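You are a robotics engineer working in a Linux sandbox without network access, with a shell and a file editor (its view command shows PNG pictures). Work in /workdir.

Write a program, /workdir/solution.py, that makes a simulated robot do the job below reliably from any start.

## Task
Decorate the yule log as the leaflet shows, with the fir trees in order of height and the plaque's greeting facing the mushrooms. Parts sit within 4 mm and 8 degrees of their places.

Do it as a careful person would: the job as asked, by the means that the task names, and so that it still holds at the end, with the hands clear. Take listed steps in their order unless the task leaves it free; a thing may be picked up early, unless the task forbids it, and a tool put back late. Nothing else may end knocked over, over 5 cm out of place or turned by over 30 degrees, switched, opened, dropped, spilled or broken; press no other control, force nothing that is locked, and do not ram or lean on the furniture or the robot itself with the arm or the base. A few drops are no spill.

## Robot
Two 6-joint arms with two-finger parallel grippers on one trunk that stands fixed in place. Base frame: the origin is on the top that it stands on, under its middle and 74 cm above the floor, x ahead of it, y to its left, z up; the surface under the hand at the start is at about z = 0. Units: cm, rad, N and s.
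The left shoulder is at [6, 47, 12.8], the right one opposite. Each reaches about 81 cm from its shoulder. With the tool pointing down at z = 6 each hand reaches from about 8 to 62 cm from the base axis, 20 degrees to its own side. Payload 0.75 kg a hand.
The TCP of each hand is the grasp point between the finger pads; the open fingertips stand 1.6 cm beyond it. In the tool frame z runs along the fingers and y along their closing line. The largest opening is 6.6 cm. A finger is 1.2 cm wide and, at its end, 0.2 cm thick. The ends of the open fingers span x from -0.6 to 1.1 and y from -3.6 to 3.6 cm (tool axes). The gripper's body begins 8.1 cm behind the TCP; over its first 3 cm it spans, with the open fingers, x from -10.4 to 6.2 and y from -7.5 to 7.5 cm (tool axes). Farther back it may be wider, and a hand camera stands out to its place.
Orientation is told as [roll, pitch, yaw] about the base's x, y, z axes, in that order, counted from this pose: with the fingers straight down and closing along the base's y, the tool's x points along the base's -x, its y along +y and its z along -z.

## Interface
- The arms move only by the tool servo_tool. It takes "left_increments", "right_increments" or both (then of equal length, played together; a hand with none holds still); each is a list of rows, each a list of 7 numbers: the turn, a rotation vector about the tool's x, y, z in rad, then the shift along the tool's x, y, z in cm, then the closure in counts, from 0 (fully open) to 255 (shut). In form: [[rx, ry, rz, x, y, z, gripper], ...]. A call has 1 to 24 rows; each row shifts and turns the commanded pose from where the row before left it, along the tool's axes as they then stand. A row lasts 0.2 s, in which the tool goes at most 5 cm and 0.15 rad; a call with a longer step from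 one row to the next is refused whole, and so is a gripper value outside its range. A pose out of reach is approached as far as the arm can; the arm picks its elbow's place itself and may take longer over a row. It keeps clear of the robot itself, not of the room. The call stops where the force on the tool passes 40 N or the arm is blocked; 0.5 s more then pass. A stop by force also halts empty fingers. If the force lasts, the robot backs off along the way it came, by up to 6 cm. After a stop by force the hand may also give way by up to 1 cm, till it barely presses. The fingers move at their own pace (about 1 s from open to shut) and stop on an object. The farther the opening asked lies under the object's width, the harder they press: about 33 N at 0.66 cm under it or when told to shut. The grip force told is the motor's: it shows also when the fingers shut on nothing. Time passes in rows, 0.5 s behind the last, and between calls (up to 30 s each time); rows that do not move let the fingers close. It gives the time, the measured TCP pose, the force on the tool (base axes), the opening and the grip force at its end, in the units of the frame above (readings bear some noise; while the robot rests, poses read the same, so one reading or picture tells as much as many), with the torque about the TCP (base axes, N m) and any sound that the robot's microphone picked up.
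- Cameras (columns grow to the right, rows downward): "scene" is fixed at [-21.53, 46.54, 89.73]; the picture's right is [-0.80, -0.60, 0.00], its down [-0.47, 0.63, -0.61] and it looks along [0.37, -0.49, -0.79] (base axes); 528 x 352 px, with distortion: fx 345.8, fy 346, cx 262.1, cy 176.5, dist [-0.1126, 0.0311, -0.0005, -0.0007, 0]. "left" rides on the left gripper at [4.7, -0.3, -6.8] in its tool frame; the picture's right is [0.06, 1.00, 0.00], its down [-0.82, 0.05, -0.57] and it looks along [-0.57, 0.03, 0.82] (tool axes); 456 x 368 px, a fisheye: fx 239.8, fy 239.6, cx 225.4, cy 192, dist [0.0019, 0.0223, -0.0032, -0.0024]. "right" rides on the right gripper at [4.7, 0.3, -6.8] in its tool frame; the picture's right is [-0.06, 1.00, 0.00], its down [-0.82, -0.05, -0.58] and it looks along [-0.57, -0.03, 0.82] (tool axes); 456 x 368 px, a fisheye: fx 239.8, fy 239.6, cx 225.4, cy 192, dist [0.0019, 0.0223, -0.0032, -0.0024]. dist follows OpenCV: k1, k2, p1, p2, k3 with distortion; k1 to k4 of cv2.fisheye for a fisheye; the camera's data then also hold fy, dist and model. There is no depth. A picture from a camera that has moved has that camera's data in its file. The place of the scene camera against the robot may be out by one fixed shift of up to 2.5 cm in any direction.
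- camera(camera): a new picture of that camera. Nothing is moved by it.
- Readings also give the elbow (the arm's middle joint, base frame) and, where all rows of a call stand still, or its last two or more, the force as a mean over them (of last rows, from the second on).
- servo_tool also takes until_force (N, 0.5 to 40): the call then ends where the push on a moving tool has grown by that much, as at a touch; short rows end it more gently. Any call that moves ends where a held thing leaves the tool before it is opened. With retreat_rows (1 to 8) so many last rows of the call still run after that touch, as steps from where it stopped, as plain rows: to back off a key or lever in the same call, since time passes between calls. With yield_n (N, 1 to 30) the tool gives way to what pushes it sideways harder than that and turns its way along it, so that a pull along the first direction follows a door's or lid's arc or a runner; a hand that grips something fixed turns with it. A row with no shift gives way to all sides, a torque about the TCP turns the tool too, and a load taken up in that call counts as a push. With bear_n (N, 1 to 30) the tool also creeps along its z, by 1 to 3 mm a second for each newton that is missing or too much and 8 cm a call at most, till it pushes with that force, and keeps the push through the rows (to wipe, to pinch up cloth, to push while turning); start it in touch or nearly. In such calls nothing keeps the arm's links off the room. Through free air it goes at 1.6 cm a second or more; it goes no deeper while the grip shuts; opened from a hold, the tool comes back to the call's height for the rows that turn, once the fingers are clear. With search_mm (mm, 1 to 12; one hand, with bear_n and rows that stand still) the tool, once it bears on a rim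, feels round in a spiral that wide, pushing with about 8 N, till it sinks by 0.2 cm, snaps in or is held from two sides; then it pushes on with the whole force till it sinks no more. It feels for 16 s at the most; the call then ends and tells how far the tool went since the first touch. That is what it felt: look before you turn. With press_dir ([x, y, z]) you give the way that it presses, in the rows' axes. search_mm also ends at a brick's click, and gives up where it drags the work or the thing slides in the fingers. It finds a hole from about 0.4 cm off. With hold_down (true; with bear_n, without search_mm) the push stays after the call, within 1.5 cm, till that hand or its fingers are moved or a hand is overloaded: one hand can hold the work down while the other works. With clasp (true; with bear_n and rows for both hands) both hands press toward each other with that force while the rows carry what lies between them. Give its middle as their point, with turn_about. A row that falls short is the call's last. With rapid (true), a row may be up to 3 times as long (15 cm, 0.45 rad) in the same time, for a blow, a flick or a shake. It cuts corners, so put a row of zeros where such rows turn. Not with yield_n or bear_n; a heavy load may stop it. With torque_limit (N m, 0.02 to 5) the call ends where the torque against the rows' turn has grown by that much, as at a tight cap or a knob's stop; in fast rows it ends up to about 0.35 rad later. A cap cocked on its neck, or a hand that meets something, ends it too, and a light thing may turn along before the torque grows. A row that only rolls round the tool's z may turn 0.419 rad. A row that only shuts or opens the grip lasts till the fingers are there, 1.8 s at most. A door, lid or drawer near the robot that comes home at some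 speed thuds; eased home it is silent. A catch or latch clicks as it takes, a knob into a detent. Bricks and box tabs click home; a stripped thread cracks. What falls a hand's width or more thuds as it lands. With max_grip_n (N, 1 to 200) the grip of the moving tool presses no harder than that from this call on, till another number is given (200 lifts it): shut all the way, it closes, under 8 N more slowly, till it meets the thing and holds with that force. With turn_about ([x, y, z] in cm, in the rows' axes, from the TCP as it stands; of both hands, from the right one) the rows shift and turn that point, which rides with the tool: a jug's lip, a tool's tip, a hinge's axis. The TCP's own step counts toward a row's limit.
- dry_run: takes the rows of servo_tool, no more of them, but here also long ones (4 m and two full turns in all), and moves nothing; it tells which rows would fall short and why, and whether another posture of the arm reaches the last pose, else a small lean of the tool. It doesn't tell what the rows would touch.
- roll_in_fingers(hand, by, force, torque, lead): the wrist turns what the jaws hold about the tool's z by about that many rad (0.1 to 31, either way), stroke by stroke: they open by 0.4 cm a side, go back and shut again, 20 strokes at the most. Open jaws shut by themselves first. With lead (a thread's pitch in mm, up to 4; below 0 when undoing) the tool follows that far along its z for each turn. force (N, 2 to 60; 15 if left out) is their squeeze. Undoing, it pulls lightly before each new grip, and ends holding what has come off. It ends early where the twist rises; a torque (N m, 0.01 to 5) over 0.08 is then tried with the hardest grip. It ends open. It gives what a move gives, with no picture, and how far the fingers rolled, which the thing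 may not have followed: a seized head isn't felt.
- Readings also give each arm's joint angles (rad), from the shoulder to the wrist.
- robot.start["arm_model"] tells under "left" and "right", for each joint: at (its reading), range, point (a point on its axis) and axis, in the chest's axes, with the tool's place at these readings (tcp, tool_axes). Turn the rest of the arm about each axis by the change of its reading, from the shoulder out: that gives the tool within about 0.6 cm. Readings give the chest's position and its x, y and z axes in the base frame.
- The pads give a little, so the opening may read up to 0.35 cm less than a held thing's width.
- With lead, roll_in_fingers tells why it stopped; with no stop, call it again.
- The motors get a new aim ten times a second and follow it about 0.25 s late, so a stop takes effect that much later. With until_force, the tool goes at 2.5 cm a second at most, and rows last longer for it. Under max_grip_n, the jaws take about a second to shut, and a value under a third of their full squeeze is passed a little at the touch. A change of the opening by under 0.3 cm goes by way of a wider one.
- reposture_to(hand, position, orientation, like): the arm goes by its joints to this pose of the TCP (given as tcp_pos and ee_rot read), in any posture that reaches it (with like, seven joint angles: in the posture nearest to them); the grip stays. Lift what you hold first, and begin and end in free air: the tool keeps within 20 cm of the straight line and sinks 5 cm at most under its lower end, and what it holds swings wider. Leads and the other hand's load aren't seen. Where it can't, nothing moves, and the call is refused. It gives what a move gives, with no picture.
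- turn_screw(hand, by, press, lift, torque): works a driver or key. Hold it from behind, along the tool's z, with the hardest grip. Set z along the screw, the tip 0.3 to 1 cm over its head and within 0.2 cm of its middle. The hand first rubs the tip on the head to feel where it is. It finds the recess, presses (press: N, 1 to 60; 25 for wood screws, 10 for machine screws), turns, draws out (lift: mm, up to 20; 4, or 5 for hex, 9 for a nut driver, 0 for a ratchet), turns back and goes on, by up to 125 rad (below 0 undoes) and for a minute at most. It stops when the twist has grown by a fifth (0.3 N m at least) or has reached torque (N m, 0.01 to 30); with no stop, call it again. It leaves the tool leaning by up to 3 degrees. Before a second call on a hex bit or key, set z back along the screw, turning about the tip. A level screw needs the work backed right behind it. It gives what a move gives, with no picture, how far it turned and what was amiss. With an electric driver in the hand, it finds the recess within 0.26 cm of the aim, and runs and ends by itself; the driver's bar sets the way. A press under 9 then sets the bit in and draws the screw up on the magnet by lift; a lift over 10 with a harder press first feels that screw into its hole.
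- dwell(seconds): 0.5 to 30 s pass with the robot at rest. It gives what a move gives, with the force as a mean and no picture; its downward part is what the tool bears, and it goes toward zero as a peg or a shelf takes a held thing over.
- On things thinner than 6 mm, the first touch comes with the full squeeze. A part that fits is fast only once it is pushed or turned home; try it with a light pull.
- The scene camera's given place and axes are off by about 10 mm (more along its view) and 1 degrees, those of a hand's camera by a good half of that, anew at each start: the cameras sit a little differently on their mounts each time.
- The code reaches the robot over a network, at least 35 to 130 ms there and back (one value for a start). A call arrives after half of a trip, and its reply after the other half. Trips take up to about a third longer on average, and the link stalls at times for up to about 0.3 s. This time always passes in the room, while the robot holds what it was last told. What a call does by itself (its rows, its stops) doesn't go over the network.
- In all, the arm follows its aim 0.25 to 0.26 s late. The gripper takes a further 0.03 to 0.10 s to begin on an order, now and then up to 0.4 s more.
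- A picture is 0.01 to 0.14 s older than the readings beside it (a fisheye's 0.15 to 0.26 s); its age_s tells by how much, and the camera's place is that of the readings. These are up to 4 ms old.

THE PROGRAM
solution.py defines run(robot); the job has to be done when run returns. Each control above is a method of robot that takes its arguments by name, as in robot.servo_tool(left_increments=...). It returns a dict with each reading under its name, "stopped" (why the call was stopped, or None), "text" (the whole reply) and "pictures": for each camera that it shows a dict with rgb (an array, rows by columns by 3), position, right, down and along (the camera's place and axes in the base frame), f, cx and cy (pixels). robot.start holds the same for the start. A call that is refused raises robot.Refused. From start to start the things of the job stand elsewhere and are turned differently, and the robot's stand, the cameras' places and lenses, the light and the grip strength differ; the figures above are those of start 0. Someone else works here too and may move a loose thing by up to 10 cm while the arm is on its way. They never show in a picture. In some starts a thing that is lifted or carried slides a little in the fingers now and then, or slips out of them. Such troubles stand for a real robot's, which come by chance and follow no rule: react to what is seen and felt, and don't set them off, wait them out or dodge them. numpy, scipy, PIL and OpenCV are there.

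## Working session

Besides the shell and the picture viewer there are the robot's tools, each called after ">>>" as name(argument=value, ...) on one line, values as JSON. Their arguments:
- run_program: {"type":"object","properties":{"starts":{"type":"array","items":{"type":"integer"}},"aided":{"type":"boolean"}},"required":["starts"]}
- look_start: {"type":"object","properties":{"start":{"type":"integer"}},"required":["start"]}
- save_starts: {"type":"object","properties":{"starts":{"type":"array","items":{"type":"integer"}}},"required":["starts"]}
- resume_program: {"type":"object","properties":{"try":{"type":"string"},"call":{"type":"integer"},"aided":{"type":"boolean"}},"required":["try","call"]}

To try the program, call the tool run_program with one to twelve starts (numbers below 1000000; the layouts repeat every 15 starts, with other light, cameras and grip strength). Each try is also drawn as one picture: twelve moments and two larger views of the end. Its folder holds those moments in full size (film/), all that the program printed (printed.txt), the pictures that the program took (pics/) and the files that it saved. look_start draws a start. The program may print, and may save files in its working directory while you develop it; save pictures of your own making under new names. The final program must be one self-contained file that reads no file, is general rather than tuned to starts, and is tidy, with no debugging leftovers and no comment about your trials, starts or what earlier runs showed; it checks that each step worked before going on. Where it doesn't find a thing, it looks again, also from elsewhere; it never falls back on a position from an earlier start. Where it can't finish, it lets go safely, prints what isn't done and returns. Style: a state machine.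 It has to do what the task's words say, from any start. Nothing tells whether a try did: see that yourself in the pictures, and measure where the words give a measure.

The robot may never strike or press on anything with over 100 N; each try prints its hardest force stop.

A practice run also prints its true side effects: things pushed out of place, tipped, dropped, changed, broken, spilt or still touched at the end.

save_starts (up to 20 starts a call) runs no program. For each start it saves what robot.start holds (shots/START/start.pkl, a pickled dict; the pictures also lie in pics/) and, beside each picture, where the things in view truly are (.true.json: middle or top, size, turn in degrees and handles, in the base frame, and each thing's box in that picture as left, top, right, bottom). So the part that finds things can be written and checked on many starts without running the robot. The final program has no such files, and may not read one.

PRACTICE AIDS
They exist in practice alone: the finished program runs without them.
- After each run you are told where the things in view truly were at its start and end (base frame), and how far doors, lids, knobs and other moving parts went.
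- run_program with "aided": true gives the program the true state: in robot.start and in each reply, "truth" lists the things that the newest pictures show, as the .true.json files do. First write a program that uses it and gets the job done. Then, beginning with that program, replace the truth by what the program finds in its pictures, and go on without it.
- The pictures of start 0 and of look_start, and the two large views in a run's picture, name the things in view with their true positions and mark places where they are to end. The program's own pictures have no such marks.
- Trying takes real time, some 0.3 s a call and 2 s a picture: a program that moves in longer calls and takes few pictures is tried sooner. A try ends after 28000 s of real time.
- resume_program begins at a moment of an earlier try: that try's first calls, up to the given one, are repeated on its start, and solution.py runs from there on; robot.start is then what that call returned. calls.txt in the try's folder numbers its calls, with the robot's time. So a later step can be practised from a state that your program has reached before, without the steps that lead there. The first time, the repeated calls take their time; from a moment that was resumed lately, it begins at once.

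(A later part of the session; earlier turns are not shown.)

```bash
cd /workdir; cat src/37_fallen.py src/40_planning.py src/45_hands.py
```

```text
# ---------------------------------------------------------------- finding what has fallen

LOOKS_LIKE = {"brown": ("not gold", "wood"), "red": ("not gold",), "cream": ("pale", "ivory", "peg"), "ivory": ("cream",)}
AT_REST = (0.3, 0.3, 0.3, 0.08, 0.08, 0.08)


class Evidence:
    """What every second pixel of a picture says of a part's being there: from -1 to 1, and 0 where it can't tell."""

    def __init__(self, picture, shape, others):
        self.picture = picture
        pixels = np.stack(np.meshgrid(*(np.arange(0, side, 2) for side in picture.size)), axis=-1)
        depth, owner, colour = (values.reshape(pixels.shape[:2]) for values in
                                picture.first_met(pixels.reshape(-1, 2), [*picture.fingers, *others]))
        alike = np.any([colour == other for other in (None, "any", shape.colour, *LOOKS_LIKE.get(shape.colour, ()))], axis=0)
        beyond = ~picture.shows(pixels) | ((owner < 0) & ~on_table(picture.on_level(pixels, 0)))
        near = np.ones((3, 3), np.uint8)
        self.depth = cv2.erode(depth, near)
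        self.says = 2 * cv2.morphologyEx(picture.layer(shape.colour)[::2, ::2], cv2.MORPH_CLOSE, near) - 1
        self.says[(cv2.dilate(np.uint8(alike & (owner >= 0)), near) > 0) & (self.says > 0) | beyond] = 0

    def patches(self, least):
        """(area, ray) of each patch of the part's colour that covers at least so many square centimetres."""
        mask = cv2.morphologyEx(np.uint8(self.says > 0), cv2.MORPH_OPEN, np.ones((2, 2)))
        _, _, stats, middles = cv2.connectedComponentsWithStats(mask)
        points = self.picture.on_level(2 * middles[1:], 1.5)
        areas = stats[1:, cv2.CC_STAT_AREA] * (2 * np.linalg.norm(points - self.picture.pose[:3, 3], axis=1) / self.picture.focal[0]) ** 2
        return [(area, point) for area, point in zip(areas, points) if area > least]

    def scores(self, corners):
        """For each set of corners, the sum of the evidence within their outline."""
        distance = np.linalg.norm(corners.mean(axis=(0, 1)) - self.picture.pose[:3, 3])
        says = np.where(self.depth < distance, np.maximum(self.says, 0), self.says)
        out = []
        for pixels in np.round(8 * self.picture.project(corners)).astype(np.int32):
            mask = cv2.fillConvexPoly(np.zeros(says.shape, np.uint8), cv2.convexHull(pixels), 1, shift=4)
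            out.append(cv2.mean(says, mask)[0] * cv2.countNonZero(mask))
        return np.array(out) * distance ** 2


def best_outline(evidence, shape, point):
    """The pose near a point, turned in any way, whose outlines take in most of the evidence."""
    corners = np.vstack([solid.corners for solid in shape.solids if solid.colour == shape.colour])
    corners = corners[ConvexHull(corners).vertices]
    corners = corners[::1 + len(corners) // 70]
    middle = (corners.min(axis=0) + corners.max(axis=0)) / 2

    def loss(v):
        turns = Rotation.from_euler("ZXY", v[3:].T).as_matrix()
        points = np.einsum("kij,nj->kni", turns, corners - middle) + v[:3].T[:, None]
        return 1e5 * np.maximum(-points[..., 2].min(axis=1), 0) - sum(view.scores(points) for view in evidence)

    reach = 1.5 + shape.extent
    bounds = [*(point[:2, None] + (-reach, reach)), (0.2, 9), (-np.pi, np.pi), (-np.pi / 2, np.pi / 2), (-np.pi, np.pi)]
    best = differential_evolution(loss, bounds, popsize=14, maxiter=70, tol=1e-3, seed=0, polish=False,
                                  vectorized=True, updating="deferred").x
    return pose(best[:3], Rotation.from_euler("ZXY", best[3:]).as_rotvec()) @ pose(-middle)


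def find_fallen(pictures, shape, others):
    """A part that lies or leans in any way, if two of the pictures bear it out; else None."""
    evidence = [Evidence(picture, shape, others) for picture in pictures]
    tried = []
    for _, point in sorted((patch for view in evidence for patch in view.patches(0.25 * shape.radius ** 2)),
                           key=lambda patch: -patch[0]):
        if len(tried) > 5 or any(np.linalg.norm(point - other) < 2 for other in tried):
            continue
        tried.append(point)
        part = Thing(shape, best_outline(evidence, shape, point))
        pivot, doubt = pose(part.middle), variances(AT_REST)
        for picture in pictures:
            fit = fit_either(picture, part, others, pivot, doubt, doubt)
            if fit.confirmed(0.6):
                part.pose, doubt = fit.pose, fit.doubt + variances(IN_PLACE)
        if sum(fit_either(picture, part, others, pivot, IN_PLACE, IN_PLACE).confirmed(0.7) for picture in pictures) >= 2:
            return part
    return None


# ---------------------------------------------------------------- keeping clear

LINK = Shape("link", [lathe([(3.2, -2), (3.2, 32)], sides=8)])
PALM_SKIN, LINK_SKIN = PALM.skin(1.4), LINK.skin(3.0)
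FINGER_SKIN = FINGERS[1].skin(0.8)
# The robot refuses to bring a hand, as its joints read, near the mast or into this zone around its own base.
BASE_ZONE = Shape("base zone", [lathe([(12.15, 0), (12.15, 9.3)], sides=8)])
TRAVEL_ROOM, LEAST_ROOM, AMPLE_ROOM = 1.8, 0.3, 1.4
REST = (18, 34, 26, -60, -5)


def link_pose(a, b):
    axis = np.cross(UP, b - a)
    return pose(a, unit(axis) * np.arctan2(np.linalg.norm(axis), (b - a)[2]))


def body_of(chain, q, gap):
    """An arm as things that the other arm keeps clear of."""
    tool, _, joints = chain.frames(q + chain.errors(q))
    return [*fingers_of(tool, gap), Thing(PALM, tool), Thing(LINK, link_pose(joints[2], joints[4]))]


class Planner:
    """Postures and routes for one arm, with a given opening and load, among obstacles."""

    def __init__(self, chain, obstacles, gap, load=None):
        self.chain, self.obstacles = chain, obstacles
        fingers = FINGER_SKIN + (0, gap / 2, 0)
        cargo = np.zeros((0, 3)) if load is None else apply(load.pose, load.shape.skin(0.8))
        self.hand = np.vstack([fingers, fingers * (1, -1, 1), PALM_SKIN])
        self.points = np.vstack([cargo, self.hand])
        self.zones = [(Thing(BASE_ZONE, flat_pose(*chain.points[0, :2], np.pi / 8)), 0.0), (Thing(MAST), 0.9)]
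        self.allowance = np.r_[np.interp(self.points[:, 2], (-16, -7, 0, 1.6), (2.0, 1.3, 0.45, 0.25)),
                               np.full(len(LINK_SKIN), 2.5)]

    def room(self, q, allowance):
        """For the robot's own rule, the table and each obstacle: its distance from the arm, in allowances."""
        tool, _, joints = self.chain.frames(q + self.chain.errors(q))
        points = np.vstack([apply(tool, self.points), apply(link_pose(joints[2], joints[4]), LINK_SKIN)])
        allowance = np.broadcast_to(allowance, len(points))
        read = apply(self.chain.read_pose(q), self.hand)
        apart = min(zone.distance(read).min() - margin for zone, margin in self.zones)
        out = [LEAST_ROOM + (0.02 + 0.7 * apart if apart > 0 else max(0.02 + 0.05 * apart, 0) + min(apart + 0.4, 0)),
               (points[:, 2] / allowance).min()]
        for thing in self.obstacles:
            away = points - apply(thing.pose, thing.shape.centre)
            near = np.einsum("ij,ij->i", away, away) < (thing.shape.extent + 3.5) ** 2
            out.append((thing.distance(points[near]) / allowance[near]).min() if near.any() else AMPLE_ROOM)
        return np.minimum(out, AMPLE_ROOM)

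    def stance(self, tool, *more):
        """What it costs to work at a pose and go on from there to more; infinite if it can't be done."""
        q = self.chain.posture(tool)
        if q is None:
            return np.inf
        rooms, strain = [], 0.0
        for T in (tool, *more):
            q = self.chain.solve_true(T, q)
            if q is None or not self.chain.allows(q, 0.12) or q[2] < 0.45:
                return np.inf
            rooms.append(self.room(q, self.allowance))
            if rooms[-1].min() < LEAST_ROOM:
                return np.inf
            stretch = 2 * max(0.9 - q[2], 0) ** 2 + (max(0.72 - q[2], 0) / 0.07) ** 2
            strain = max(strain, stretch + max(0.7 - q[4], 0) + 0.02 * q[5] ** 2 + 0.1 * q[3] ** 2)
        least = np.min(rooms, axis=0)
        return strain + (np.square(AMPLE_ROOM - least) / np.minimum(1.5 * least, 1)).sum()

    def waypoints(self, start, end):
        ends = [self.chain.true_pose(q) for q in (start, end)]
        shifts = [rise * UP for rise in (2.5, 5, 8, 12, 17)] + [(x, y, 2.5) for x, y in ((-5, 0), (-3, 5), (-3, -5), (4, 0))]
        found = [self.chain.solve_true(shifted(T, shift), q) for T, q in zip(ends, (start, end)) for shift in shifts]
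        rest = self.chain.viewpoint(*REST)
        found.append(self.chain.posture(rest))
        for T in (*ends, self.chain.true_pose((start + end) / 2), rest):
            for place in itertools.product((13, 19), self.chain.side * np.array([6, 16, 26]), (17, 24)):
                found.append(self.chain.posture(shifted(T, place - T[:3, 3])))
        return [q for q in found if q is not None and self.chain.allows(q)]

    def route(self, start, end, step):
        """Joint readings, about step apart at the hand, of a short way that keeps clear; None if there is none."""
        nodes = np.array([start, end, *self.waypoints(start, end)])
        places = np.array([self.chain.true_pose(q)[:3, 3] for q in nodes])
        lengths = np.maximum(np.linalg.norm(places[:, None] - places, axis=2), 14 * np.abs(nodes[:, None] - nodes).max(axis=2))
        costs = lengths + 4 + 0.1 * (places[:, 2:] + places[:, 2])
        tight = np.array([self.room(q, TRAVEL_ROOM) for q in (start, end)])

        def between(a, b, spacing):
            return np.linspace(nodes[a], nodes[b], int(lengths[a, b] / spacing) + 2)[1:]

        def is_clear(q):
            off = np.linalg.norm(places[:2] - self.chain.true_pose(q)[:3, 3], axis=1, keepdims=True)
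            return np.all(self.room(q, TRAVEL_ROOM) >= np.minimum((tight - 0.15 + 0.06 * off).min(axis=0), 1.0))

        checked = set()
        while True:
            total, before = dijkstra(costs, indices=0, return_predecessors=True)
            if np.isinf(total[1]):
                return None
            legs, node = [], 1
            while node:
                legs.insert(0, (before[node], node))
                node = before[node]
            for a, b in legs:
                if (a, b) not in checked and not all(is_clear(q) for q in between(a, b, 1.5)):
                    costs[a, b] = costs[b, a] = np.inf
                    break
                checked.add((a, b))
            else:
                return [q for a, b in legs for q in (*between(a, b, step), nodes[b])]


# ---------------------------------------------------------------- grips and seats

CONTACT = np.array([0.32, 0.0, 1.15])
ROUND, TWO_WAYS, ONE_WAY = np.radians(np.arange(0, 360, 10)), (0.0, np.pi), (0.0,)
HOLE_DEPTH, SLOT_DEPTH, SOCKET_DEPTH = 2.38, 1.2, 0.72
LEAD = 0.95


def grip(point, tilt, heading=0):
    """The tool's pose in a part's frame, with the pads closing on that point."""
    return tool_pose(point, heading, tilt) @ pose(-CONTACT)


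def grips(point, tilts, heading=0, cost=0.0, best=25):
    """Grips with their costs; best is the tilt at which the camera has the best view of the held part."""
    return [(cost + ((tilt - best) / 35) ** 2, grip(point, tilt, heading)) for tilt in tilts]


def round_grips(above, tilts, best=25):
    """Grips on a round part that keep the fingertips above that height."""
    return [option for tilt, angle in zip(tilts, np.radians(tilts))
            for option in grips((0, 0, above + 0.47 * np.cos(angle) + 0.5 * abs(np.sin(angle))), [tilt], best=best)]


class Kind:
    """How a shape is handled: its grips, the turns that change nothing, its width between the pads,
    how deep it goes into its seat and, if it is flat, half its length."""

    def __init__(self, grips, turns, width, depth, half=0.0):
        self.grips, self.width, self.depth, self.half = grips, width, depth, half
        self.turns = [flat_pose(0, 0, turn) for turn in turns]
        self.open_gap, self.loose_gap = min(width + 2.2, FULL_GAP), width + 1.0

    def entering(self, grip, inward=0.3, lean=1.0):
        """How the part stands against its seat as it enters: a flat one leads with the corner that the camera sees."""
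        if not self.half:
            return np.eye(4)
        near = np.sign(apply(grip, (4.5, 0, -7))[0])
        corner = np.array([near * self.half, 0, 0])
        return pose(corner - (near * inward, 0, 0), (0, near * lean * LEAD / self.half / 2, 0)) @ pose(-corner)


TILTS, FINE_TILTS = (-15, -5, 5, 15, 25, 35), (-25, -15, -5, 1, 5, 9, 15, 25, 35)
KINDS = {PLATE: Kind(grips((-2.9, 0, 7.15), range(5, 56, 10)) + grips((2.9, 0, 7.15), (-25, -15), cost=1.0),
                     TWO_WAYS, 0.6, 1.24, 4.0),
         PLAQUE: Kind(grips((-0.6, 0, 2.6), TILTS) + grips((0.6, 0, 2.6), TILTS, 180), ONE_WAY, 0.5, SLOT_DEPTH, 3.05),
         STEM: Kind(round_grips(0.8, FINE_TILTS), ROUND, 2.08, RING_TOP - BOARD_TOP),
         CAP: Kind(round_grips(0.15, FINE_TILTS), ROUND, 3.4, SOCKET_DEPTH),
         **{tree: Kind(round_grips(2.62, (5, 15, 25, 33, 40), best=45), ROUND, 2 * tree.radius, HOLE_DEPTH)
            for tree in TREES}}


class Seat:
    """The place of one part, in the frame of its anchor, and the side from which the part comes down to it."""

    def __init__(self, name, shape, anchor, local, aside=(0, 0, 0)):
        self.name, self.shape, self.anchor, self.local = name, shape, anchor, local
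        self.aside, self.part = np.array(aside, float), None

    @property
    def pose(self):
        return self.anchor.pose @ self.local


def leaflet_steps(log):
    """The seats, grouped by the leaflet's steps and in their order."""
    sides = ("left", "middle", "right")
    return [[Seat(f"{name} end plate", PLATE, log, flat_pose(LOG_X, side * GROOVE_Y, 0, BOARD_TOP), (0, 0.9 * side, 0))
             for name, side in (("left", 1), ("right", -1))],
            *([Seat(f"{name} fir tree", tree, log, flat_pose(LOG_X, y, 0, LOG_TOP - HOLE_DEPTH))]
              for name, tree, y in zip(("tall", "medium", "small"), TREES, HOLES_Y)),
            [Seat("plaque", PLAQUE, log, flat_pose(LOG_X, SLOT_Y, -np.pi / 2, LOG_TOP - SLOT_DEPTH))],
            [Seat(f"{name} stem", STEM, log, flat_pose(*at, 0, BOARD_TOP)) for name, at in zip(sides, RINGS)],
            [Seat(f"{name} cap", CAP, log, flat_pose(*at, 0, BOARD_TOP + STEM.height - SOCKET_DEPTH))
             for name, at in zip(sides, RINGS)]]


# ---------------------------------------------------------------- hands

JUST_GRIPPED = variances((0.15, 0.06, 0.15, 0.01, 0.012, 0.01))
HELD_FAST = variances((0.02, 0.03, 0.02, 0.005, 0.002, 0.005))
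MAY_HAVE_SLID, SLIDE = variances((0.1, 0.02, 0.1, 0.005, 0.02, 0.005)), 0.45


def camera_pose(data):
    axes = np.transpose([data["right"], data["down"], data["along"]])
    return pose(data["position"], Rotation.from_matrix(axes).as_rotvec())


class Hand(Arm):
    """An arm with its camera and the part that it holds."""

    def __init__(self, robot, name):
        super().__init__(robot, name)
        self.eye = Eye(name, self.chain)
        self.load, self.doubt = None, JUST_GRIPPED
        self.tool_from_camera = inverse(camera_pose(robot.start["pictures"][name])) @ self.chain.read_pose(self.q)

    def look(self):
        data = self.robot.camera(camera=self.name)["pictures"][self.name]
        q = self.chain.solve(camera_pose(data) @ self.tool_from_camera, self.q)
        self.q = self.q if q is None else q
        return Picture(data, self.eye, self.q, self.gap)

    def sweep(self, view):
        """Goes straight to a viewpoint high above everything, and looks."""
        goal = self.chain.viewpoint(*view)
        if self.pose[0, 3] > 24:
            self.go(shifted(self.pose, (-7, 0, np.clip(27 - self.pose[2, 3], 0, 4))))
        path = self.line(goal, self.chain.posture(goal))
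        if path:
            self.follow(path)
        return self.look()

    def back_off(self):
        """Rises clear; near its own base or the mast it first steps away, as the robot may refuse any other move."""
        planner = Planner(self.chain, [], self.gap)
        points = apply(self.chain.read_pose(self.q), planner.hand)
        for zone, margin in planner.zones:
            nearest = points[zone.distance(points).argmin()]
            step = 0.8 * unit((nearest - zone.pose[:3, 3]) * (1, 1, 0)) + 1.5 * UP
            if zone.distance(nearest) < margin + 1.5 and (path := self.line(shifted(self.pose, step))):
                self.send([self.friction.aim(path[-1], np.sign(path[-1] - self.q))])
        self.draw_off(LOOK_HEIGHT * UP)

    def carried(self):
        return Thing(self.load.shape, self.pose @ self.load.pose)

    def putting(self, target, height=0.0):
        """The tool's pose that has the held part that high over the target."""
        return shifted(target, height * UP) @ inverse(self.load.pose)

    def poise(self, target, height):
        """Brings the held part exactly over the target, coming down to that height as it does."""
        for _ in range(6):
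            miss = self.carried().pose[:3, 3] - target[:3, 3]
            if np.hypot(*miss[:2]) < 0.05 and miss[2] < height + 0.13:
                return
            self.go(self.putting(target, max(height, miss[2] - 0.25)))

    def lower(self, target, end):
        """Lowers the held part in small steps to that height over the target, and tells how far above it it stays."""
        start = self.carried().pose[2, 3] - target[2, 3]
        for height in np.linspace(start, end, int((start - end) / 0.4) + 2)[1:]:
            self.go(self.putting(target, height), step=0.25, free=False)
            reached = self.carried().pose[2, 3] - target[2, 3]
            if reached > height + 0.45:
                break
        return reached - end

    def see_load(self, picture, others):
        """Finds anew how the held part lies between the fingers; it may have slid down."""
        if not self.holds():
            raise Trouble(f"the {self.load.shape.kind} has left the fingers")
        self.doubt = self.doubt + HELD_FAST
        down = SLIDE * np.r_[picture.tool[2, :3] * (1, 0, 1), 0, 0, 0]
        fit = fit_either(picture, self.carried(), others, picture.tool @ pose(CONTACT),
                         self.doubt, self.doubt + MAY_HAVE_SLID + np.outer(down, down))
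        if fit.holds(10, 0.45):
            self.load.pose, self.doubt = inverse(picture.tool) @ fit.pose, fit.doubt

    def see_face(self, picture, others):
        """Takes up how a held flat part lies in its own plane, from a picture of the other hand's camera."""
        pivot, others = self.pose @ pose(CONTACT), [*others, *body_of(self.chain, self.q, self.gap)]
        local = inverse(pivot) @ self.carried().pose
        fit = max((Fit(picture, Thing(self.load.shape, pivot @ pose(turn=(0, turn, 0)) @ local),
                       (0.5, 0.2, 0.5, 0.015, 0.1, 0.015), (14, 10, 6, 4, 3, 2), others, pivot, plain=plain)
                   for turn in np.radians([0, -8, 8, -16, 16]) for plain in (False, True)), key=Fit.cover)
        if fit.confirmed(0.7):
            twist = to_twist(inverse(pivot) @ fit.pose @ inverse(local)) * (1, 0, 1, 0, 1, 0)
            self.load.pose, self.doubt = pose(CONTACT) @ from_twist(twist) @ local, JUST_GRIPPED

    def holds(self):
        return self.gap > 0.45 * KINDS[self.load.shape].width

    def grasp(self, part, others):
        held = inverse(self.pose) @ part.pose
        self.set_gap(0)
        if abs(self.gap - KINDS[part.shape].width + 0.13) > 0.3:
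            raise Trouble(f"the {part.shape.kind} is not between the fingers")
        self.load = Thing(part.shape, shifted(held, (0, -apply(held, (0, 0, part.shape.height / 2))[1], 0)))
        self.doubt = JUST_GRIPPED
        self.see_load(self.look(), others)

    def let_go(self, gap):
        """Stops pressing, then opens the fingers."""
        self.follow([self.q], free=False)
        self.load = None
        self.set_gap(gap)
```

```bash
cd /workdir; cat src/50_bench.py
```

```text
# ---------------------------------------------------------------- the bench

HOVER, LOOK_HEIGHT = 1.6, 4.5
HANDOVER_COST, HOPELESS = 5, 100
DRAWN_BACK = pose((0, 0, -LOOK_HEIGHT))
HOLDERS = {RACK: ([PLATE, PLATE, PLAQUE], RACK_PITCH, RACK_FLOOR), BLOCK: (TREES, BLOCK_PITCH, 0.6)}


class Move:
    """One grip on a part: the hand, the grip in the part's frame, and the part's poses before and after."""

    def __init__(self, cost, hand, grip, source, target):
        self.cost, self.hand, self.grip, self.source, self.target = cost, hand, grip, source, target


def cost_of(moves):
    return sum(move.cost for move in moves) if moves else HOPELESS


class Bench:
    """What is known to stand where, and how the hands get about among it."""

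    def __init__(self, robot):
        self.hands = [Hand(robot, "left"), Hand(robot, "right")]
        self.mast, self.log, self.leaflet = Thing(MAST), Thing(LOG), None
        self.fixtures = [self.mast, Thing(WALL),
                         *(Thing(ARM_BASE, flat_pose(*hand.chain.points[0, :2])) for hand in self.hands)]
        self.steps = leaflet_steps(self.log)
        self.seats = [seat for step in self.steps for seat in step]
        self.holders, self.loose = [], []
        self.shunned = []

    def things(self, *without):
        placed = [seat.part for seat in self.seats if seat.part]
        return [thing for thing in (*self.fixtures, self.log, self.leaflet, *self.holders, *self.loose, *placed)
                if thing is not None and thing not in without]

    def other(self, hand):
        return self.hands[hand is self.hands[0]]

    def lacking(self, shape):
        """How many parts of a shape are still needed and not known to be anywhere."""
        return (sum(seat.shape is shape and not seat.part for seat in self.seats)
                - sum(part.shape is shape for part in self.loose))

    # ------------------------------------------------------------ keeping track

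    def see_seat(self, picture, seat, others=()):
        """A seat's pose as this picture shows it, or None; that is what counts for the hand that took the picture."""
        anchor = seat.anchor
        others, near = [*self.things(anchor), *others], anchor.pose
        for reach in (0, 1.5, 11):
            if reach:
                near = slid([picture], anchor, reach, 0.25 + reach / 25, np.radians(np.arange(-3, 4) * (1 + reach / 2)), others)[0]
            fit = Fit(picture, Thing(anchor.shape, near), (0.4, 0.4, 0.25, 0.006, 0.006, 0.02), (10, 6, 4, 3, 2, 2),
                      others, pivot=near @ pose(seat.local[:3, 3]))
            if fit.holds(30, 0.55):
                anchor.pose = upright(fit.pose)
                for filled in (other for other in self.seats if other.part):
                    filled.part.pose = filled.pose
                return fit.pose @ seat.local
        return None

    def take_stock(self, pictures, shapes):
        """Brings the holders, and the parts of these shapes that stand in them or on the table, up to date."""
        for shape, (contents, pitch, floor) in HOLDERS.items():
            if set(contents) & set(shapes):
                old = [holder for holder in self.holders if holder.shape is shape]
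                held = [part for part in self.loose if part.shape in contents and any(
                    holder.distance(part.pose[:3, 3]) < 0.5 for holder in old)]
                holder = find_holder(pictures, shape, self.things(*old, *held))
                if holder:
                    self.loose = [part for part in self.loose if part not in held]
                    self.holders = [holder, *(other for other in self.holders if other not in old)]
                    wanted = [kind for kind in set(contents) for _ in range(self.lacking(kind))]
                    self.loose += find_in_holder(pictures, holder, wanted, pitch, floor, self.things(holder))
        for shape in {STEM, CAP} & set(shapes):
            old = [part for part in self.loose if part.shape is shape]
            found = find_standing(pictures, shape, self.things(*old))
            self.loose = found + [part for part in self.loose if part not in old or (
                all(np.linalg.norm(part.middle - new.middle) > 2 * shape.radius for new in found)
                and sum(picture.sees(part.middle[None], self.things(part))[0] for picture in pictures) < 2)]

    # ------------------------------------------------------------ moving about

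    def travel(self, hand, goal):
        other = self.other(hand)
        obstacles = self.things() + body_of(other.chain, other.q, other.gap) + ([other.carried()] if other.load else [])
        end = hand.chain.posture(goal)
        path = None if end is None else Planner(hand.chain, obstacles, hand.gap, hand.load).route(
            hand.q, end, 2.5 if hand.load else 3.5)
        if path is None:
            raise Trouble(f"the {hand.name} arm finds no clear way")
        hand.follow(path)

    def rest(self, hand):
        rest = hand.chain.viewpoint(*REST)
        if np.linalg.norm(hand.pose[:3, 3] - rest[:3, 3]) > 3:
            self.travel(hand, rest)

    def look_at(self, point, headings, tilt, distance):
        """Pictures of a point, one along about each heading (degrees) for which an empty hand finds a place."""
        pictures = []
        for heading in headings:
            options = []
            for hand in (hand for hand in self.hands if not hand.load):
                planner = Planner(hand.chain, self.things(), FULL_GAP)
                for turn, lean, back in itertools.product((0, -25, 25), (0, -15, -30), (0, 4)):
                    view = grip(point, tilt + lean, heading + turn) @ pose((0, 0, -distance - back))
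                    cost = planner.stance(view, shifted(view, -UP), shifted(view, 2 * UP))
                    options.append((cost + abs(turn) / 60 - lean / 30 + back / 10 - hand.chain.side * point[1] / 8, hand, view))
            for cost, hand, view in sorted(options, key=lambda option: option[0])[:3]:
                if cost < np.inf:
                    with contextlib.suppress(Trouble):
                        self.rest(self.other(hand))
                        self.travel(hand, view)
                        hand.set_gap(FULL_GAP)
                        pictures.append(hand.look())
                        break
        return pictures

    # ------------------------------------------------------------ planning

    def stances(self, shape, at, obstacles, seat=None):
        """For each hand and grip: the least cost of picking a part up at a pose, or of putting it into the seat
        there, and the turned pose that gives that cost."""
        kind = KINDS[shape]
        planners = {hand: Planner(hand.chain, obstacles, kind.loose_gap if seat else kind.open_gap) for hand in self.hands}

        def cost(hand, turned, grip):
            more = [shifted(turned @ grip, LOOK_HEIGHT * UP)]
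            if seat and kind.half:
                entering = turned @ kind.entering(grip) @ grip
                more += [shifted(entering, (kind.depth - 0.6) * UP), shifted(entering, seat.aside + (kind.depth + HOVER) * UP)]
            tried = sum(who is hand and np.abs(inverse(tool) @ turned @ grip - np.eye(4)).max(axis=0) @ (1, 1, 1, 0.1) < 0.8
                        for who, tool in self.shunned)
            return planners[hand].stance(turned @ grip, *more) + 3 * tried

        return {hand: [min(((cost(hand, at @ turn, grip), at @ turn) for turn in kind.turns), key=lambda pair: pair[0])
                       for _, grip in kind.grips] for hand in self.hands}

    def meeting(self, shape, giver, taker, given, taken, obstacles):
        """The cheapest pose in the air at which one hand can take the part from the other."""
        gap, best = KINDS[shape].open_gap, (np.inf, None)
        giving = Planner(giver.chain, obstacles, gap)
        for x, y, yaw in itertools.product((15, 19), (-5, 5), np.radians(np.arange(0, 360, 30))):
            at = flat_pose(x, y, yaw, 11.0)
            cost = giving.stance(at @ given, at @ given @ DRAWN_BACK)
            if cost < best[0]:
                body = body_of(giver.chain, giver.chain.posture(at @ given), gap)
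                cost += Planner(taker.chain, obstacles + body, gap).stance(at @ taken, at @ taken @ DRAWN_BACK)
                best = min(best, (cost, at), key=lambda pair: pair[0])
        return best

    def handover(self, shape, picks, places, obstacles):
        kind, options = KINDS[shape], []
        skin = np.vstack([PALM_SKIN, *(apply(finger.pose, finger.shape.skin(0.8)) for finger in fingers_of(np.eye(4), 1.5))])
        for giver in self.hands:
            taker = self.other(giver)
            for (i, (_, given)), (j, (cost, taken)), turn in itertools.product(enumerate(kind.grips), enumerate(kind.grips), kind.turns):
                cost += picks[giver][i][0] + places[taker][j][0] + 0.2 * kind.grips[i][0]
                if cost < np.inf:
                    points = apply(turn @ taken, skin)
                    apart = min(thing.distance(points).min() for thing in (Thing(PALM, given), *fingers_of(given, 1.5)))
                    if apart > 1.0:
                        options.append((cost + max(2.5 - apart, 0), giver, taker, i, j, turn))
        for cost, giver, taker, i, j, turn in sorted(options, key=lambda option: option[0])[:8]:
            given, taken = kind.grips[i][1], turn @ kind.grips[j][1]
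            extra, at = self.meeting(shape, giver, taker, given, taken, obstacles)
            if at is not None:
                return [Move(cost, giver, given, picks[giver][i][1], at),
                        Move(extra + HANDOVER_COST, taker, taken, at, places[taker][j][1] @ inverse(turn))]
        return None

    def single(self, shape, picks, places):
        """The cheapest way to bring a part from one pose to another in one grip."""
        return min((Move(cost + pick[0] + place[0], hand, grip, pick[1], place[1]) for hand in self.hands
                    for (cost, grip), pick, place in zip(KINDS[shape].grips, picks[hand], places[hand])),
                   key=lambda move: move.cost)

    def parking(self, part, picks, places):
        """A free place in the part's holder from which it can be gripped better, and the move that brings it there."""
        shape, obstacles, best = part.shape, self.things(part), (np.inf, None, None)
        for holder in self.holders:
            contents, pitch, floor = HOLDERS[holder.shape]
            for k, turn in itertools.product((-1, 0, 1), TWO_WAYS if shape in contents else ()):
                spot = Seat(shape.kind, shape, holder, flat_pose(0, k * pitch, turn, floor))
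                if all(other.distance(spot.pose[:3, 3]) > 1.5 for other in self.loose if other is not part):
                    there = self.single(shape, picks, self.stances(shape, spot.pose, obstacles, spot))
                    onward = self.single(shape, self.stances(shape, spot.pose, obstacles), places)
                    best = min(best, (there.cost + onward.cost, spot, [there]), key=lambda option: option[0])
        return best[1:]

    def plan(self, parts, seats):
        """The seat to fill next, the part for it, and the moves that bring it there."""
        shape = seats[0].shape
        picks = {part: self.stances(shape, part.pose, self.things(part)) for part in parts}
        places = {seat: self.stances(shape, seat.pose, self.things(*parts), seat) for seat in seats}
        ways = {}
        for part, seat in itertools.product(parts, seats):
            move = self.single(shape, picks[part], places[seat])
            passed = self.handover(shape, picks[part], places[seat], self.things(part)) if move.cost > HANDOVER_COST else None
            ways[part, seat] = min(passed, [move], key=cost_of)
        count = min(len(parts), len(seats))
        pairs = min((list(zip(some, chosen)) for some in itertools.permutations(parts, count)
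                     for chosen in itertools.combinations(seats, count)),
                    key=lambda pairs: sum(cost_of(ways[pair]) for pair in pairs))
        part, seat = max(pairs, key=lambda pair: cost_of(ways[pair]) if ways[pair] else -1)
        if not ways[part, seat]:
            spot, moves = self.parking(part, picks[part], places[seat])
            return spot or seat, part, moves
        return seat, part, ways[part, seat]
```

```bash
cd /workdir; cat src/60_job.py
```

```text
# ---------------------------------------------------------------- the job

WIDE_VIEWS = [(18, 36, 28, -70, -10), (14, 22, 28, -90, -10), (17, 14, 25, 0, 5), (12, 28, 24, 0, -5)]
LOG_VIEWS = [(18, 8, 24, -90, -5), (19, -2, 24, -170, -5), (15, 4, 22, -10, 0), (18, 4, 19, -70, 22)]
SURVEY_SHIFTS = [(0, 0, 0, 0, 0), (2, 2, 1, 20, 0), (-1, 4, 2, 10, 5)]
SEARCH_PLACES = [(x, y, 2.0) for x in (6, 20, 33) for y in (-36, -20, 0, 20, 36)]
NUDGES = [(0, 0, 0), (0, 0, 0), (0.1, 0, 0), (-0.1, 0, 0), (0, 0.08, 0), (0, -0.08, 0), (0.2, 0, 0), (-0.2, 0, 0)]
MOST_TROUBLES, MOST_INSPECTIONS = 7, 3


class Job(Bench):
    """The state machine. Each state is a method that returns the next one; trouble leads to recover."""

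    def __init__(self, robot):
        super().__init__(robot)
        self.pictures, self.sightings = [], []
        self.surveys, self.inspections, self.troubles = 0, 0, 0
        self.seat, self.part, self.moves, self.origin = None, None, [], None
        self.nudges, self.last_seen = [], np.array(SEARCH_PLACES[0])
        self.read_plaque = None

    def survey(self):
        """Looks over the bench from high up, calibrates cameras and arms on the log, and finds all things."""
        wide, close = (np.add(views, SURVEY_SHIFTS[self.surveys]) for views in (WIDE_VIEWS, LOG_VIEWS))
        self.surveys += 1
        for hand in self.hands:
            hand.sweep(wide[0])
        for hand in self.hands:
            pictures = [hand.sweep(view) for view in (*wide[:2], *close, *wide[2:])]
            self.pictures += pictures
            if not any(picture.eye is hand.eye for picture, _ in self.sightings):
                hand.eye.calibrate(pictures)
            self.sightings += sight_log(pictures[2:-2])
        if all(sum(picture.eye is hand.eye for picture, _ in self.sightings) >= 3 for hand in self.hands):
            self.log.pose = calibrate(self.sightings)
            for picture in self.pictures:
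                picture.refresh()
            self.mast.pose, self.leaflet = find_mast(self.pictures), find_leaflet(self.pictures, self.log)
            self.take_stock(self.pictures, KINDS)
        if self.surveys < len(SURVEY_SHIFTS) and (not self.leaflet or any(self.lacking(shape) > 0 for shape in KINDS)):
            return self.survey
        return self.choose if self.leaflet else self.finish

    def choose(self):
        """Picks the next seat of the leaflet's current step, a part for it and the grips."""
        seats = next((seats for step in self.steps if (seats := [seat for seat in step if not seat.part])), None)
        if seats is None:
            return self.inspect
        if self.troubles > MOST_TROUBLES:
            return self.finish
        self.seat, self.part, self.moves = seats[0], None, []
        if self.lacking(self.seat.shape) > 0:
            return self.search
        parts = [part for part in self.loose if part.shape is self.seat.shape]
        if self.seat.shape is PLAQUE and self.read_plaque is not parts[0]:
            return self.read
        self.seat, self.part, self.moves = self.plan(parts, seats)
        if not self.moves:
            self.loose.remove(self.part)
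            self.last_seen = self.part.middle
            raise Trouble(f"no grip brings the {self.seat.name} to its place")
        return self.fetch

    def search(self):
        """Looks for a missing part: first where it was last seen, then ever farther from there."""
        shape = self.seat.shape
        places = sorted(SEARCH_PLACES, key=lambda place: np.linalg.norm(place - self.last_seen))
        for place in (self.last_seen, *places):
            pictures = self.look_at(np.r_[place[:2], 2.0], np.add((0, 120, 240), 40 * self.troubles), 10, 16)
            if pictures:
                self.take_stock(pictures, [shape])
            if self.lacking(shape) <= 0:
                return self.choose
        self.troubles += 3
        raise Trouble(f"a {shape.kind} is nowhere to be seen")

    def read(self):
        """Finds out which face of the plaque bears the greeting."""
        plaque = next(part for part in self.loose if part.shape is PLAQUE)
        headings = np.degrees(yaw_of(plaque.pose)) + np.array([90, -90]) + 25 * (self.troubles % 3 - 1) * bool(self.troubles)
        side = greeting_side(self.look_at(plaque.middle, headings, 35, 8), plaque, self.things(plaque))
        if side is None:
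            self.loose.remove(plaque)
            self.last_seen = plaque.middle
            raise Trouble("the plaque's greeting cannot be made out")
        plaque.pose = plaque.pose @ flat_pose(0, 0, np.pi * (side > 0))
        self.read_plaque = plaque
        return self.choose

    def fetch(self):
        """Comes over the part, corrects by two pictures, grips it and lifts it clear."""
        move, part = self.moves[0], self.part
        hand, kind = move.hand, KINDS[part.shape]
        part.pose, self.last_seen = move.source, part.middle
        self.rest(self.other(hand))
        self.travel(hand, shifted(part.pose @ move.grip, LOOK_HEIGHT * UP))
        hand.set_gap(kind.open_gap)
        self.loose.remove(part)
        for reach, height in ((1.25, 1.5), (0.0, 0.0)):
            picture = hand.look()
            if reach:
                part.pose = slid([picture], part, reach, 0.25, others=self.things())[0]
            fit = fit_either(picture, part, self.things(), part.pose, IN_VIEW, IN_VIEW)
            if not fit.confirmed(0.7):
                raise Trouble(f"the {part.shape.kind} is not where it was")
            part.pose = upright(fit.pose, fit.pose[2, 3])
            hand.settle(shifted(part.pose @ move.grip, height * UP))
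        hand.grasp(part, self.things())
        self.origin = hand, part.pose
        hand.go(shifted(hand.pose, (kind.depth + 1.2) * UP), step=0.7)
        self.nudges = list(NUDGES)
        if len(self.moves) > 1:
            return self.show if kind.half else self.hand_over
        return self.carry

    def show(self):
        """Holds a flat part up for the other hand's camera: only its face tells whether it has turned in the fingers."""
        hand, shape = self.moves[0].hand, self.part.shape
        viewer = self.other(hand)
        views = [grip((0, 0, shape.height / 2), 45, heading) @ pose((0, 0, -9)) for heading in (90, -90)]
        _, at, view = min(((*self.meeting(shape, hand, viewer, inverse(hand.load.pose), view, self.things()), view)
                           for view in views), key=lambda option: option[0])
        if at is not None:
            self.travel(hand, hand.putting(at))
            viewer.set_gap(FULL_GAP)
            self.travel(viewer, at @ view)
            hand.see_face(viewer.look(), self.things())
            self.rest(viewer)
        return self.hand_over if len(self.moves) > 1 else self.carry

    def hand_over(self):
        """Passes the part to the other hand, in the air."""
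        giver, taker = (move.hand for move in self.moves)
        kind, taken = KINDS[self.part.shape], self.moves[1].grip
        self.travel(giver, giver.putting(self.moves[0].target))
        giver.see_load(giver.look(), self.things())
        part = giver.carried()
        others = self.things() + body_of(giver.chain, giver.q, giver.gap)
        taker.set_gap(kind.open_gap)
        self.travel(taker, part.pose @ taken @ DRAWN_BACK)
        for back in (1.5, 0.0):
            fit = Fit(taker.look(), part, (0.6, 0.4, 0.3, 0.015, 0.01, 0.015), (14, 10, 6, 4, 3, 2), others,
                      plain=True)
            if not fit.holds(10, 0.5):
                raise Trouble("the part is not seen in the other hand")
            part.pose = fit.pose
            taker.settle(part.pose @ taken @ pose((0, 0, -back)))
        taker.grasp(part, others)
        giver.let_go(kind.open_gap)
        giver.go(giver.pose @ DRAWN_BACK, step=1.5)
        self.moves.pop(0)
        self.rest(giver)
        return self.carry

    def carry(self):
        """Brings the part to just above its seat."""
        move, seat = self.moves[0], self.seat
        hand, kind = move.hand, KINDS[seat.shape]
        seat.local = seat.local @ flat_pose(0, 0, yaw_of(move.target) - yaw_of(seat.pose))
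        entering = kind.entering(move.grip)
        for _ in range(3):
            aim = seat.pose
            self.travel(hand, hand.putting(shifted(aim, seat.aside) @ entering, kind.depth + HOVER))
            self.aim_at_seat(hand)
            if np.linalg.norm(move.target[:2, 3] - aim[:2, 3]) < 1.5:
                break
        hand.go(hand.putting(move.target @ entering, kind.depth + 1.0), step=0.6)
        return self.insert

    def aim_at_seat(self, hand):
        picture = hand.look()
        hand.see_load(picture, self.things())
        target = self.see_seat(picture, self.seat, [hand.carried()])
        if target is None:
            raise Trouble(f"the {self.seat.anchor.shape.kind} is not where it was")
        self.moves[0].target = target

    def insert(self):
        """Lowers the part into its seat; where it is held up, lifts it, looks and tries again."""
        move, seat = self.moves[0], self.seat
        hand, kind = move.hand, KINDS[seat.shape]
        entering = kind.entering(move.grip)
        hand.go(hand.putting(move.target @ entering, kind.depth + 0.6), step=0.4)
        self.aim_at_seat(hand)
        target = shifted(move.target, hand.pose[:3, :3] @ self.nudges.pop(0) * (1, 1, 0) - 0.05 * seat.aside)
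        hand.poise(target @ entering, kind.depth + 0.25)
        sunk = kind.depth - 0.6
        if not kind.half or hand.lower(target @ entering, sunk) < 0.33:
            if kind.half:
                for inward, lean in ((-0.1, 1.0), (-0.17, 0.4), (-0.2, 0.0)):
                    hand.go(hand.putting(target @ kind.entering(move.grip, inward, lean), sunk), step=0.2, free=False)
                target = target @ kind.entering(move.grip, -0.05, 0.0)
            if hand.lower(target, -0.3) < 0.58:
                return self.release
        if not self.nudges:
            raise Trouble(f"the {seat.name} does not go in")
        if kind.half and len(self.nudges) % 3 == 1:
            hand.go(hand.putting(move.target @ entering, kind.depth + HOVER), step=0.6)
            return self.show
        return self.insert

    def release(self):
        """Lets go of the part and rises clear of it."""
        hand, seat = self.moves[0].hand, self.seat
        hand.let_go(KINDS[seat.shape].loose_gap)
        self.part.pose, seat.part = seat.pose, self.part
        if seat not in self.seats:
            self.loose.append(self.part)
            self.troubles += 1
        hand.draw_off(LOOK_HEIGHT * UP)
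        return self.verify if seat in self.seats else self.choose

    def verify(self):
        """Sees that the part sits in its place; in doubt it looks from elsewhere."""
        if not self.sits(self.seat, [self.moves[0].hand.look()]):
            self.recheck(self.seat)
        self.troubles, self.shunned = 0, []
        return self.choose

    def sits(self, seat, pictures):
        """Whether the pictures, each counted by how much of a placed part it should show, have it in its place."""
        vote, middle = 0, (0, 0, seat.shape.height / 2)
        for picture in pictures:
            if (place := self.see_seat(picture, seat)) is not None:
                part, others = Thing(seat.shape, place), self.things(seat.part)
                fit = fit_either(picture, part, others, part.pose, IN_PLACE, OUT_OF_PLACE)
                off = inverse(part.pose) @ fit.pose
                good = fit.confirmed(0.8) and np.linalg.norm(apply(off, middle) - middle) < 0.36 and lean_of(off) < 0.105
                vote += fit.expected if good else -fit.expected
        return vote >= 10

    def recheck(self, seat):
        if not self.sits(seat, self.look_at(seat.part.middle, (0, 70, -70), 25, 9)):
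            self.last_seen, seat.part = seat.part.middle, None
            raise Trouble(f"the {seat.name} does not sit in its place")

    def inspect(self):
        """Looks the finished log over."""
        self.inspections += 1
        if self.inspections > MOST_INSPECTIONS:
            return self.finish
        pictures = [picture for y in (7, -7) for picture in
                    self.look_at(apply(self.log.pose, (-1, y, 5)), [np.degrees(yaw_of(self.log.pose)) - 6 * y], 20, 15)]
        covered = [seat for seat in self.seats if seat.shape is STEM]
        for seat in self.seats:
            if seat not in covered and not self.sits(seat, pictures):
                self.recheck(seat)
        return self.finish

    def recover(self):
        """After trouble: frees the hands and draws them back, so that the step can begin anew."""
        self.troubles += 1
        if self.troubles > MOST_TROUBLES:
            return self.finish
        if self.moves:
            move = self.moves[0]
            self.shunned.append((move.hand, (move.target if move.hand.load else move.source) @ move.grip))
            self.moves = []
        self.free_hands()
        return self.choose if self.leaflet else self.survey

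    def free_hands(self):
        for hand in self.hands:
            if hand.load and not hand.holds():
                self.last_seen, hand.load = hand.carried().middle, None
        for hand in sorted(self.hands, key=lambda hand: bool(hand.load)):
            if hand.load:
                self.set_down(hand)
            hand.let_go(min(hand.gap + 1.0, FULL_GAP))
            if self.other(hand).load and self.other(hand).carried().distance(hand.pose[:3, 3]) < LOOK_HEIGHT:
                hand.draw_off(-LOOK_HEIGHT * hand.pose[:3, 2])
            elif hand.pose[2, 3] < 14:
                hand.back_off()
            self.rest(hand)

    def set_down(self, hand):
        """Puts the held part back where it was taken from, or else on a free spot of the table."""
        part = hand.carried()
        depth = KINDS[part.shape].depth
        planner = Planner(hand.chain, self.things(), hand.gap + 1)
        spots = [flat_pose(x, y, yaw_of(part.pose)) for x in range(2, 34, 4) for y in range(-40, 41, 4)]
        spots = sorted((T for T in spots if free_of(T[:3, 3], self.things(), part.shape.radius + 2)),
                       key=lambda T: np.linalg.norm(T[:3, 3] - part.middle))
        for spot in ([self.origin[1]] if self.origin[0] is hand else []) + spots:
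            if planner.stance(hand.putting(spot), hand.putting(spot, LOOK_HEIGHT)) < np.inf:
                if part.middle[2] < 14:
                    hand.draw_off((depth + 1) * UP)
                self.travel(hand, hand.putting(spot, depth + HOVER))
                hand.poise(spot, depth + 0.3)
                hand.lower(spot, -0.2)
                self.loose.append(Thing(part.shape, spot))
                return

    def finish(self):
        """Leaves the hands empty and clear, and says what is not done."""
        for _ in range(2):
            with contextlib.suppress(Trouble):
                self.free_hands()
                break
        undone = [seat.name for seat in self.seats if not seat.part]
        print("Not done: " + ", ".join(undone) if undone else "The yule log is decorated.")
        return None


def run(robot):
    job = Job(robot)
    state = job.survey
    while state:
        try:
            state = state()
        except (Trouble, robot.Refused) as trouble:
            print(f"{state.__name__}: {trouble}")
            state = None if state == job.finish else job.recover
```

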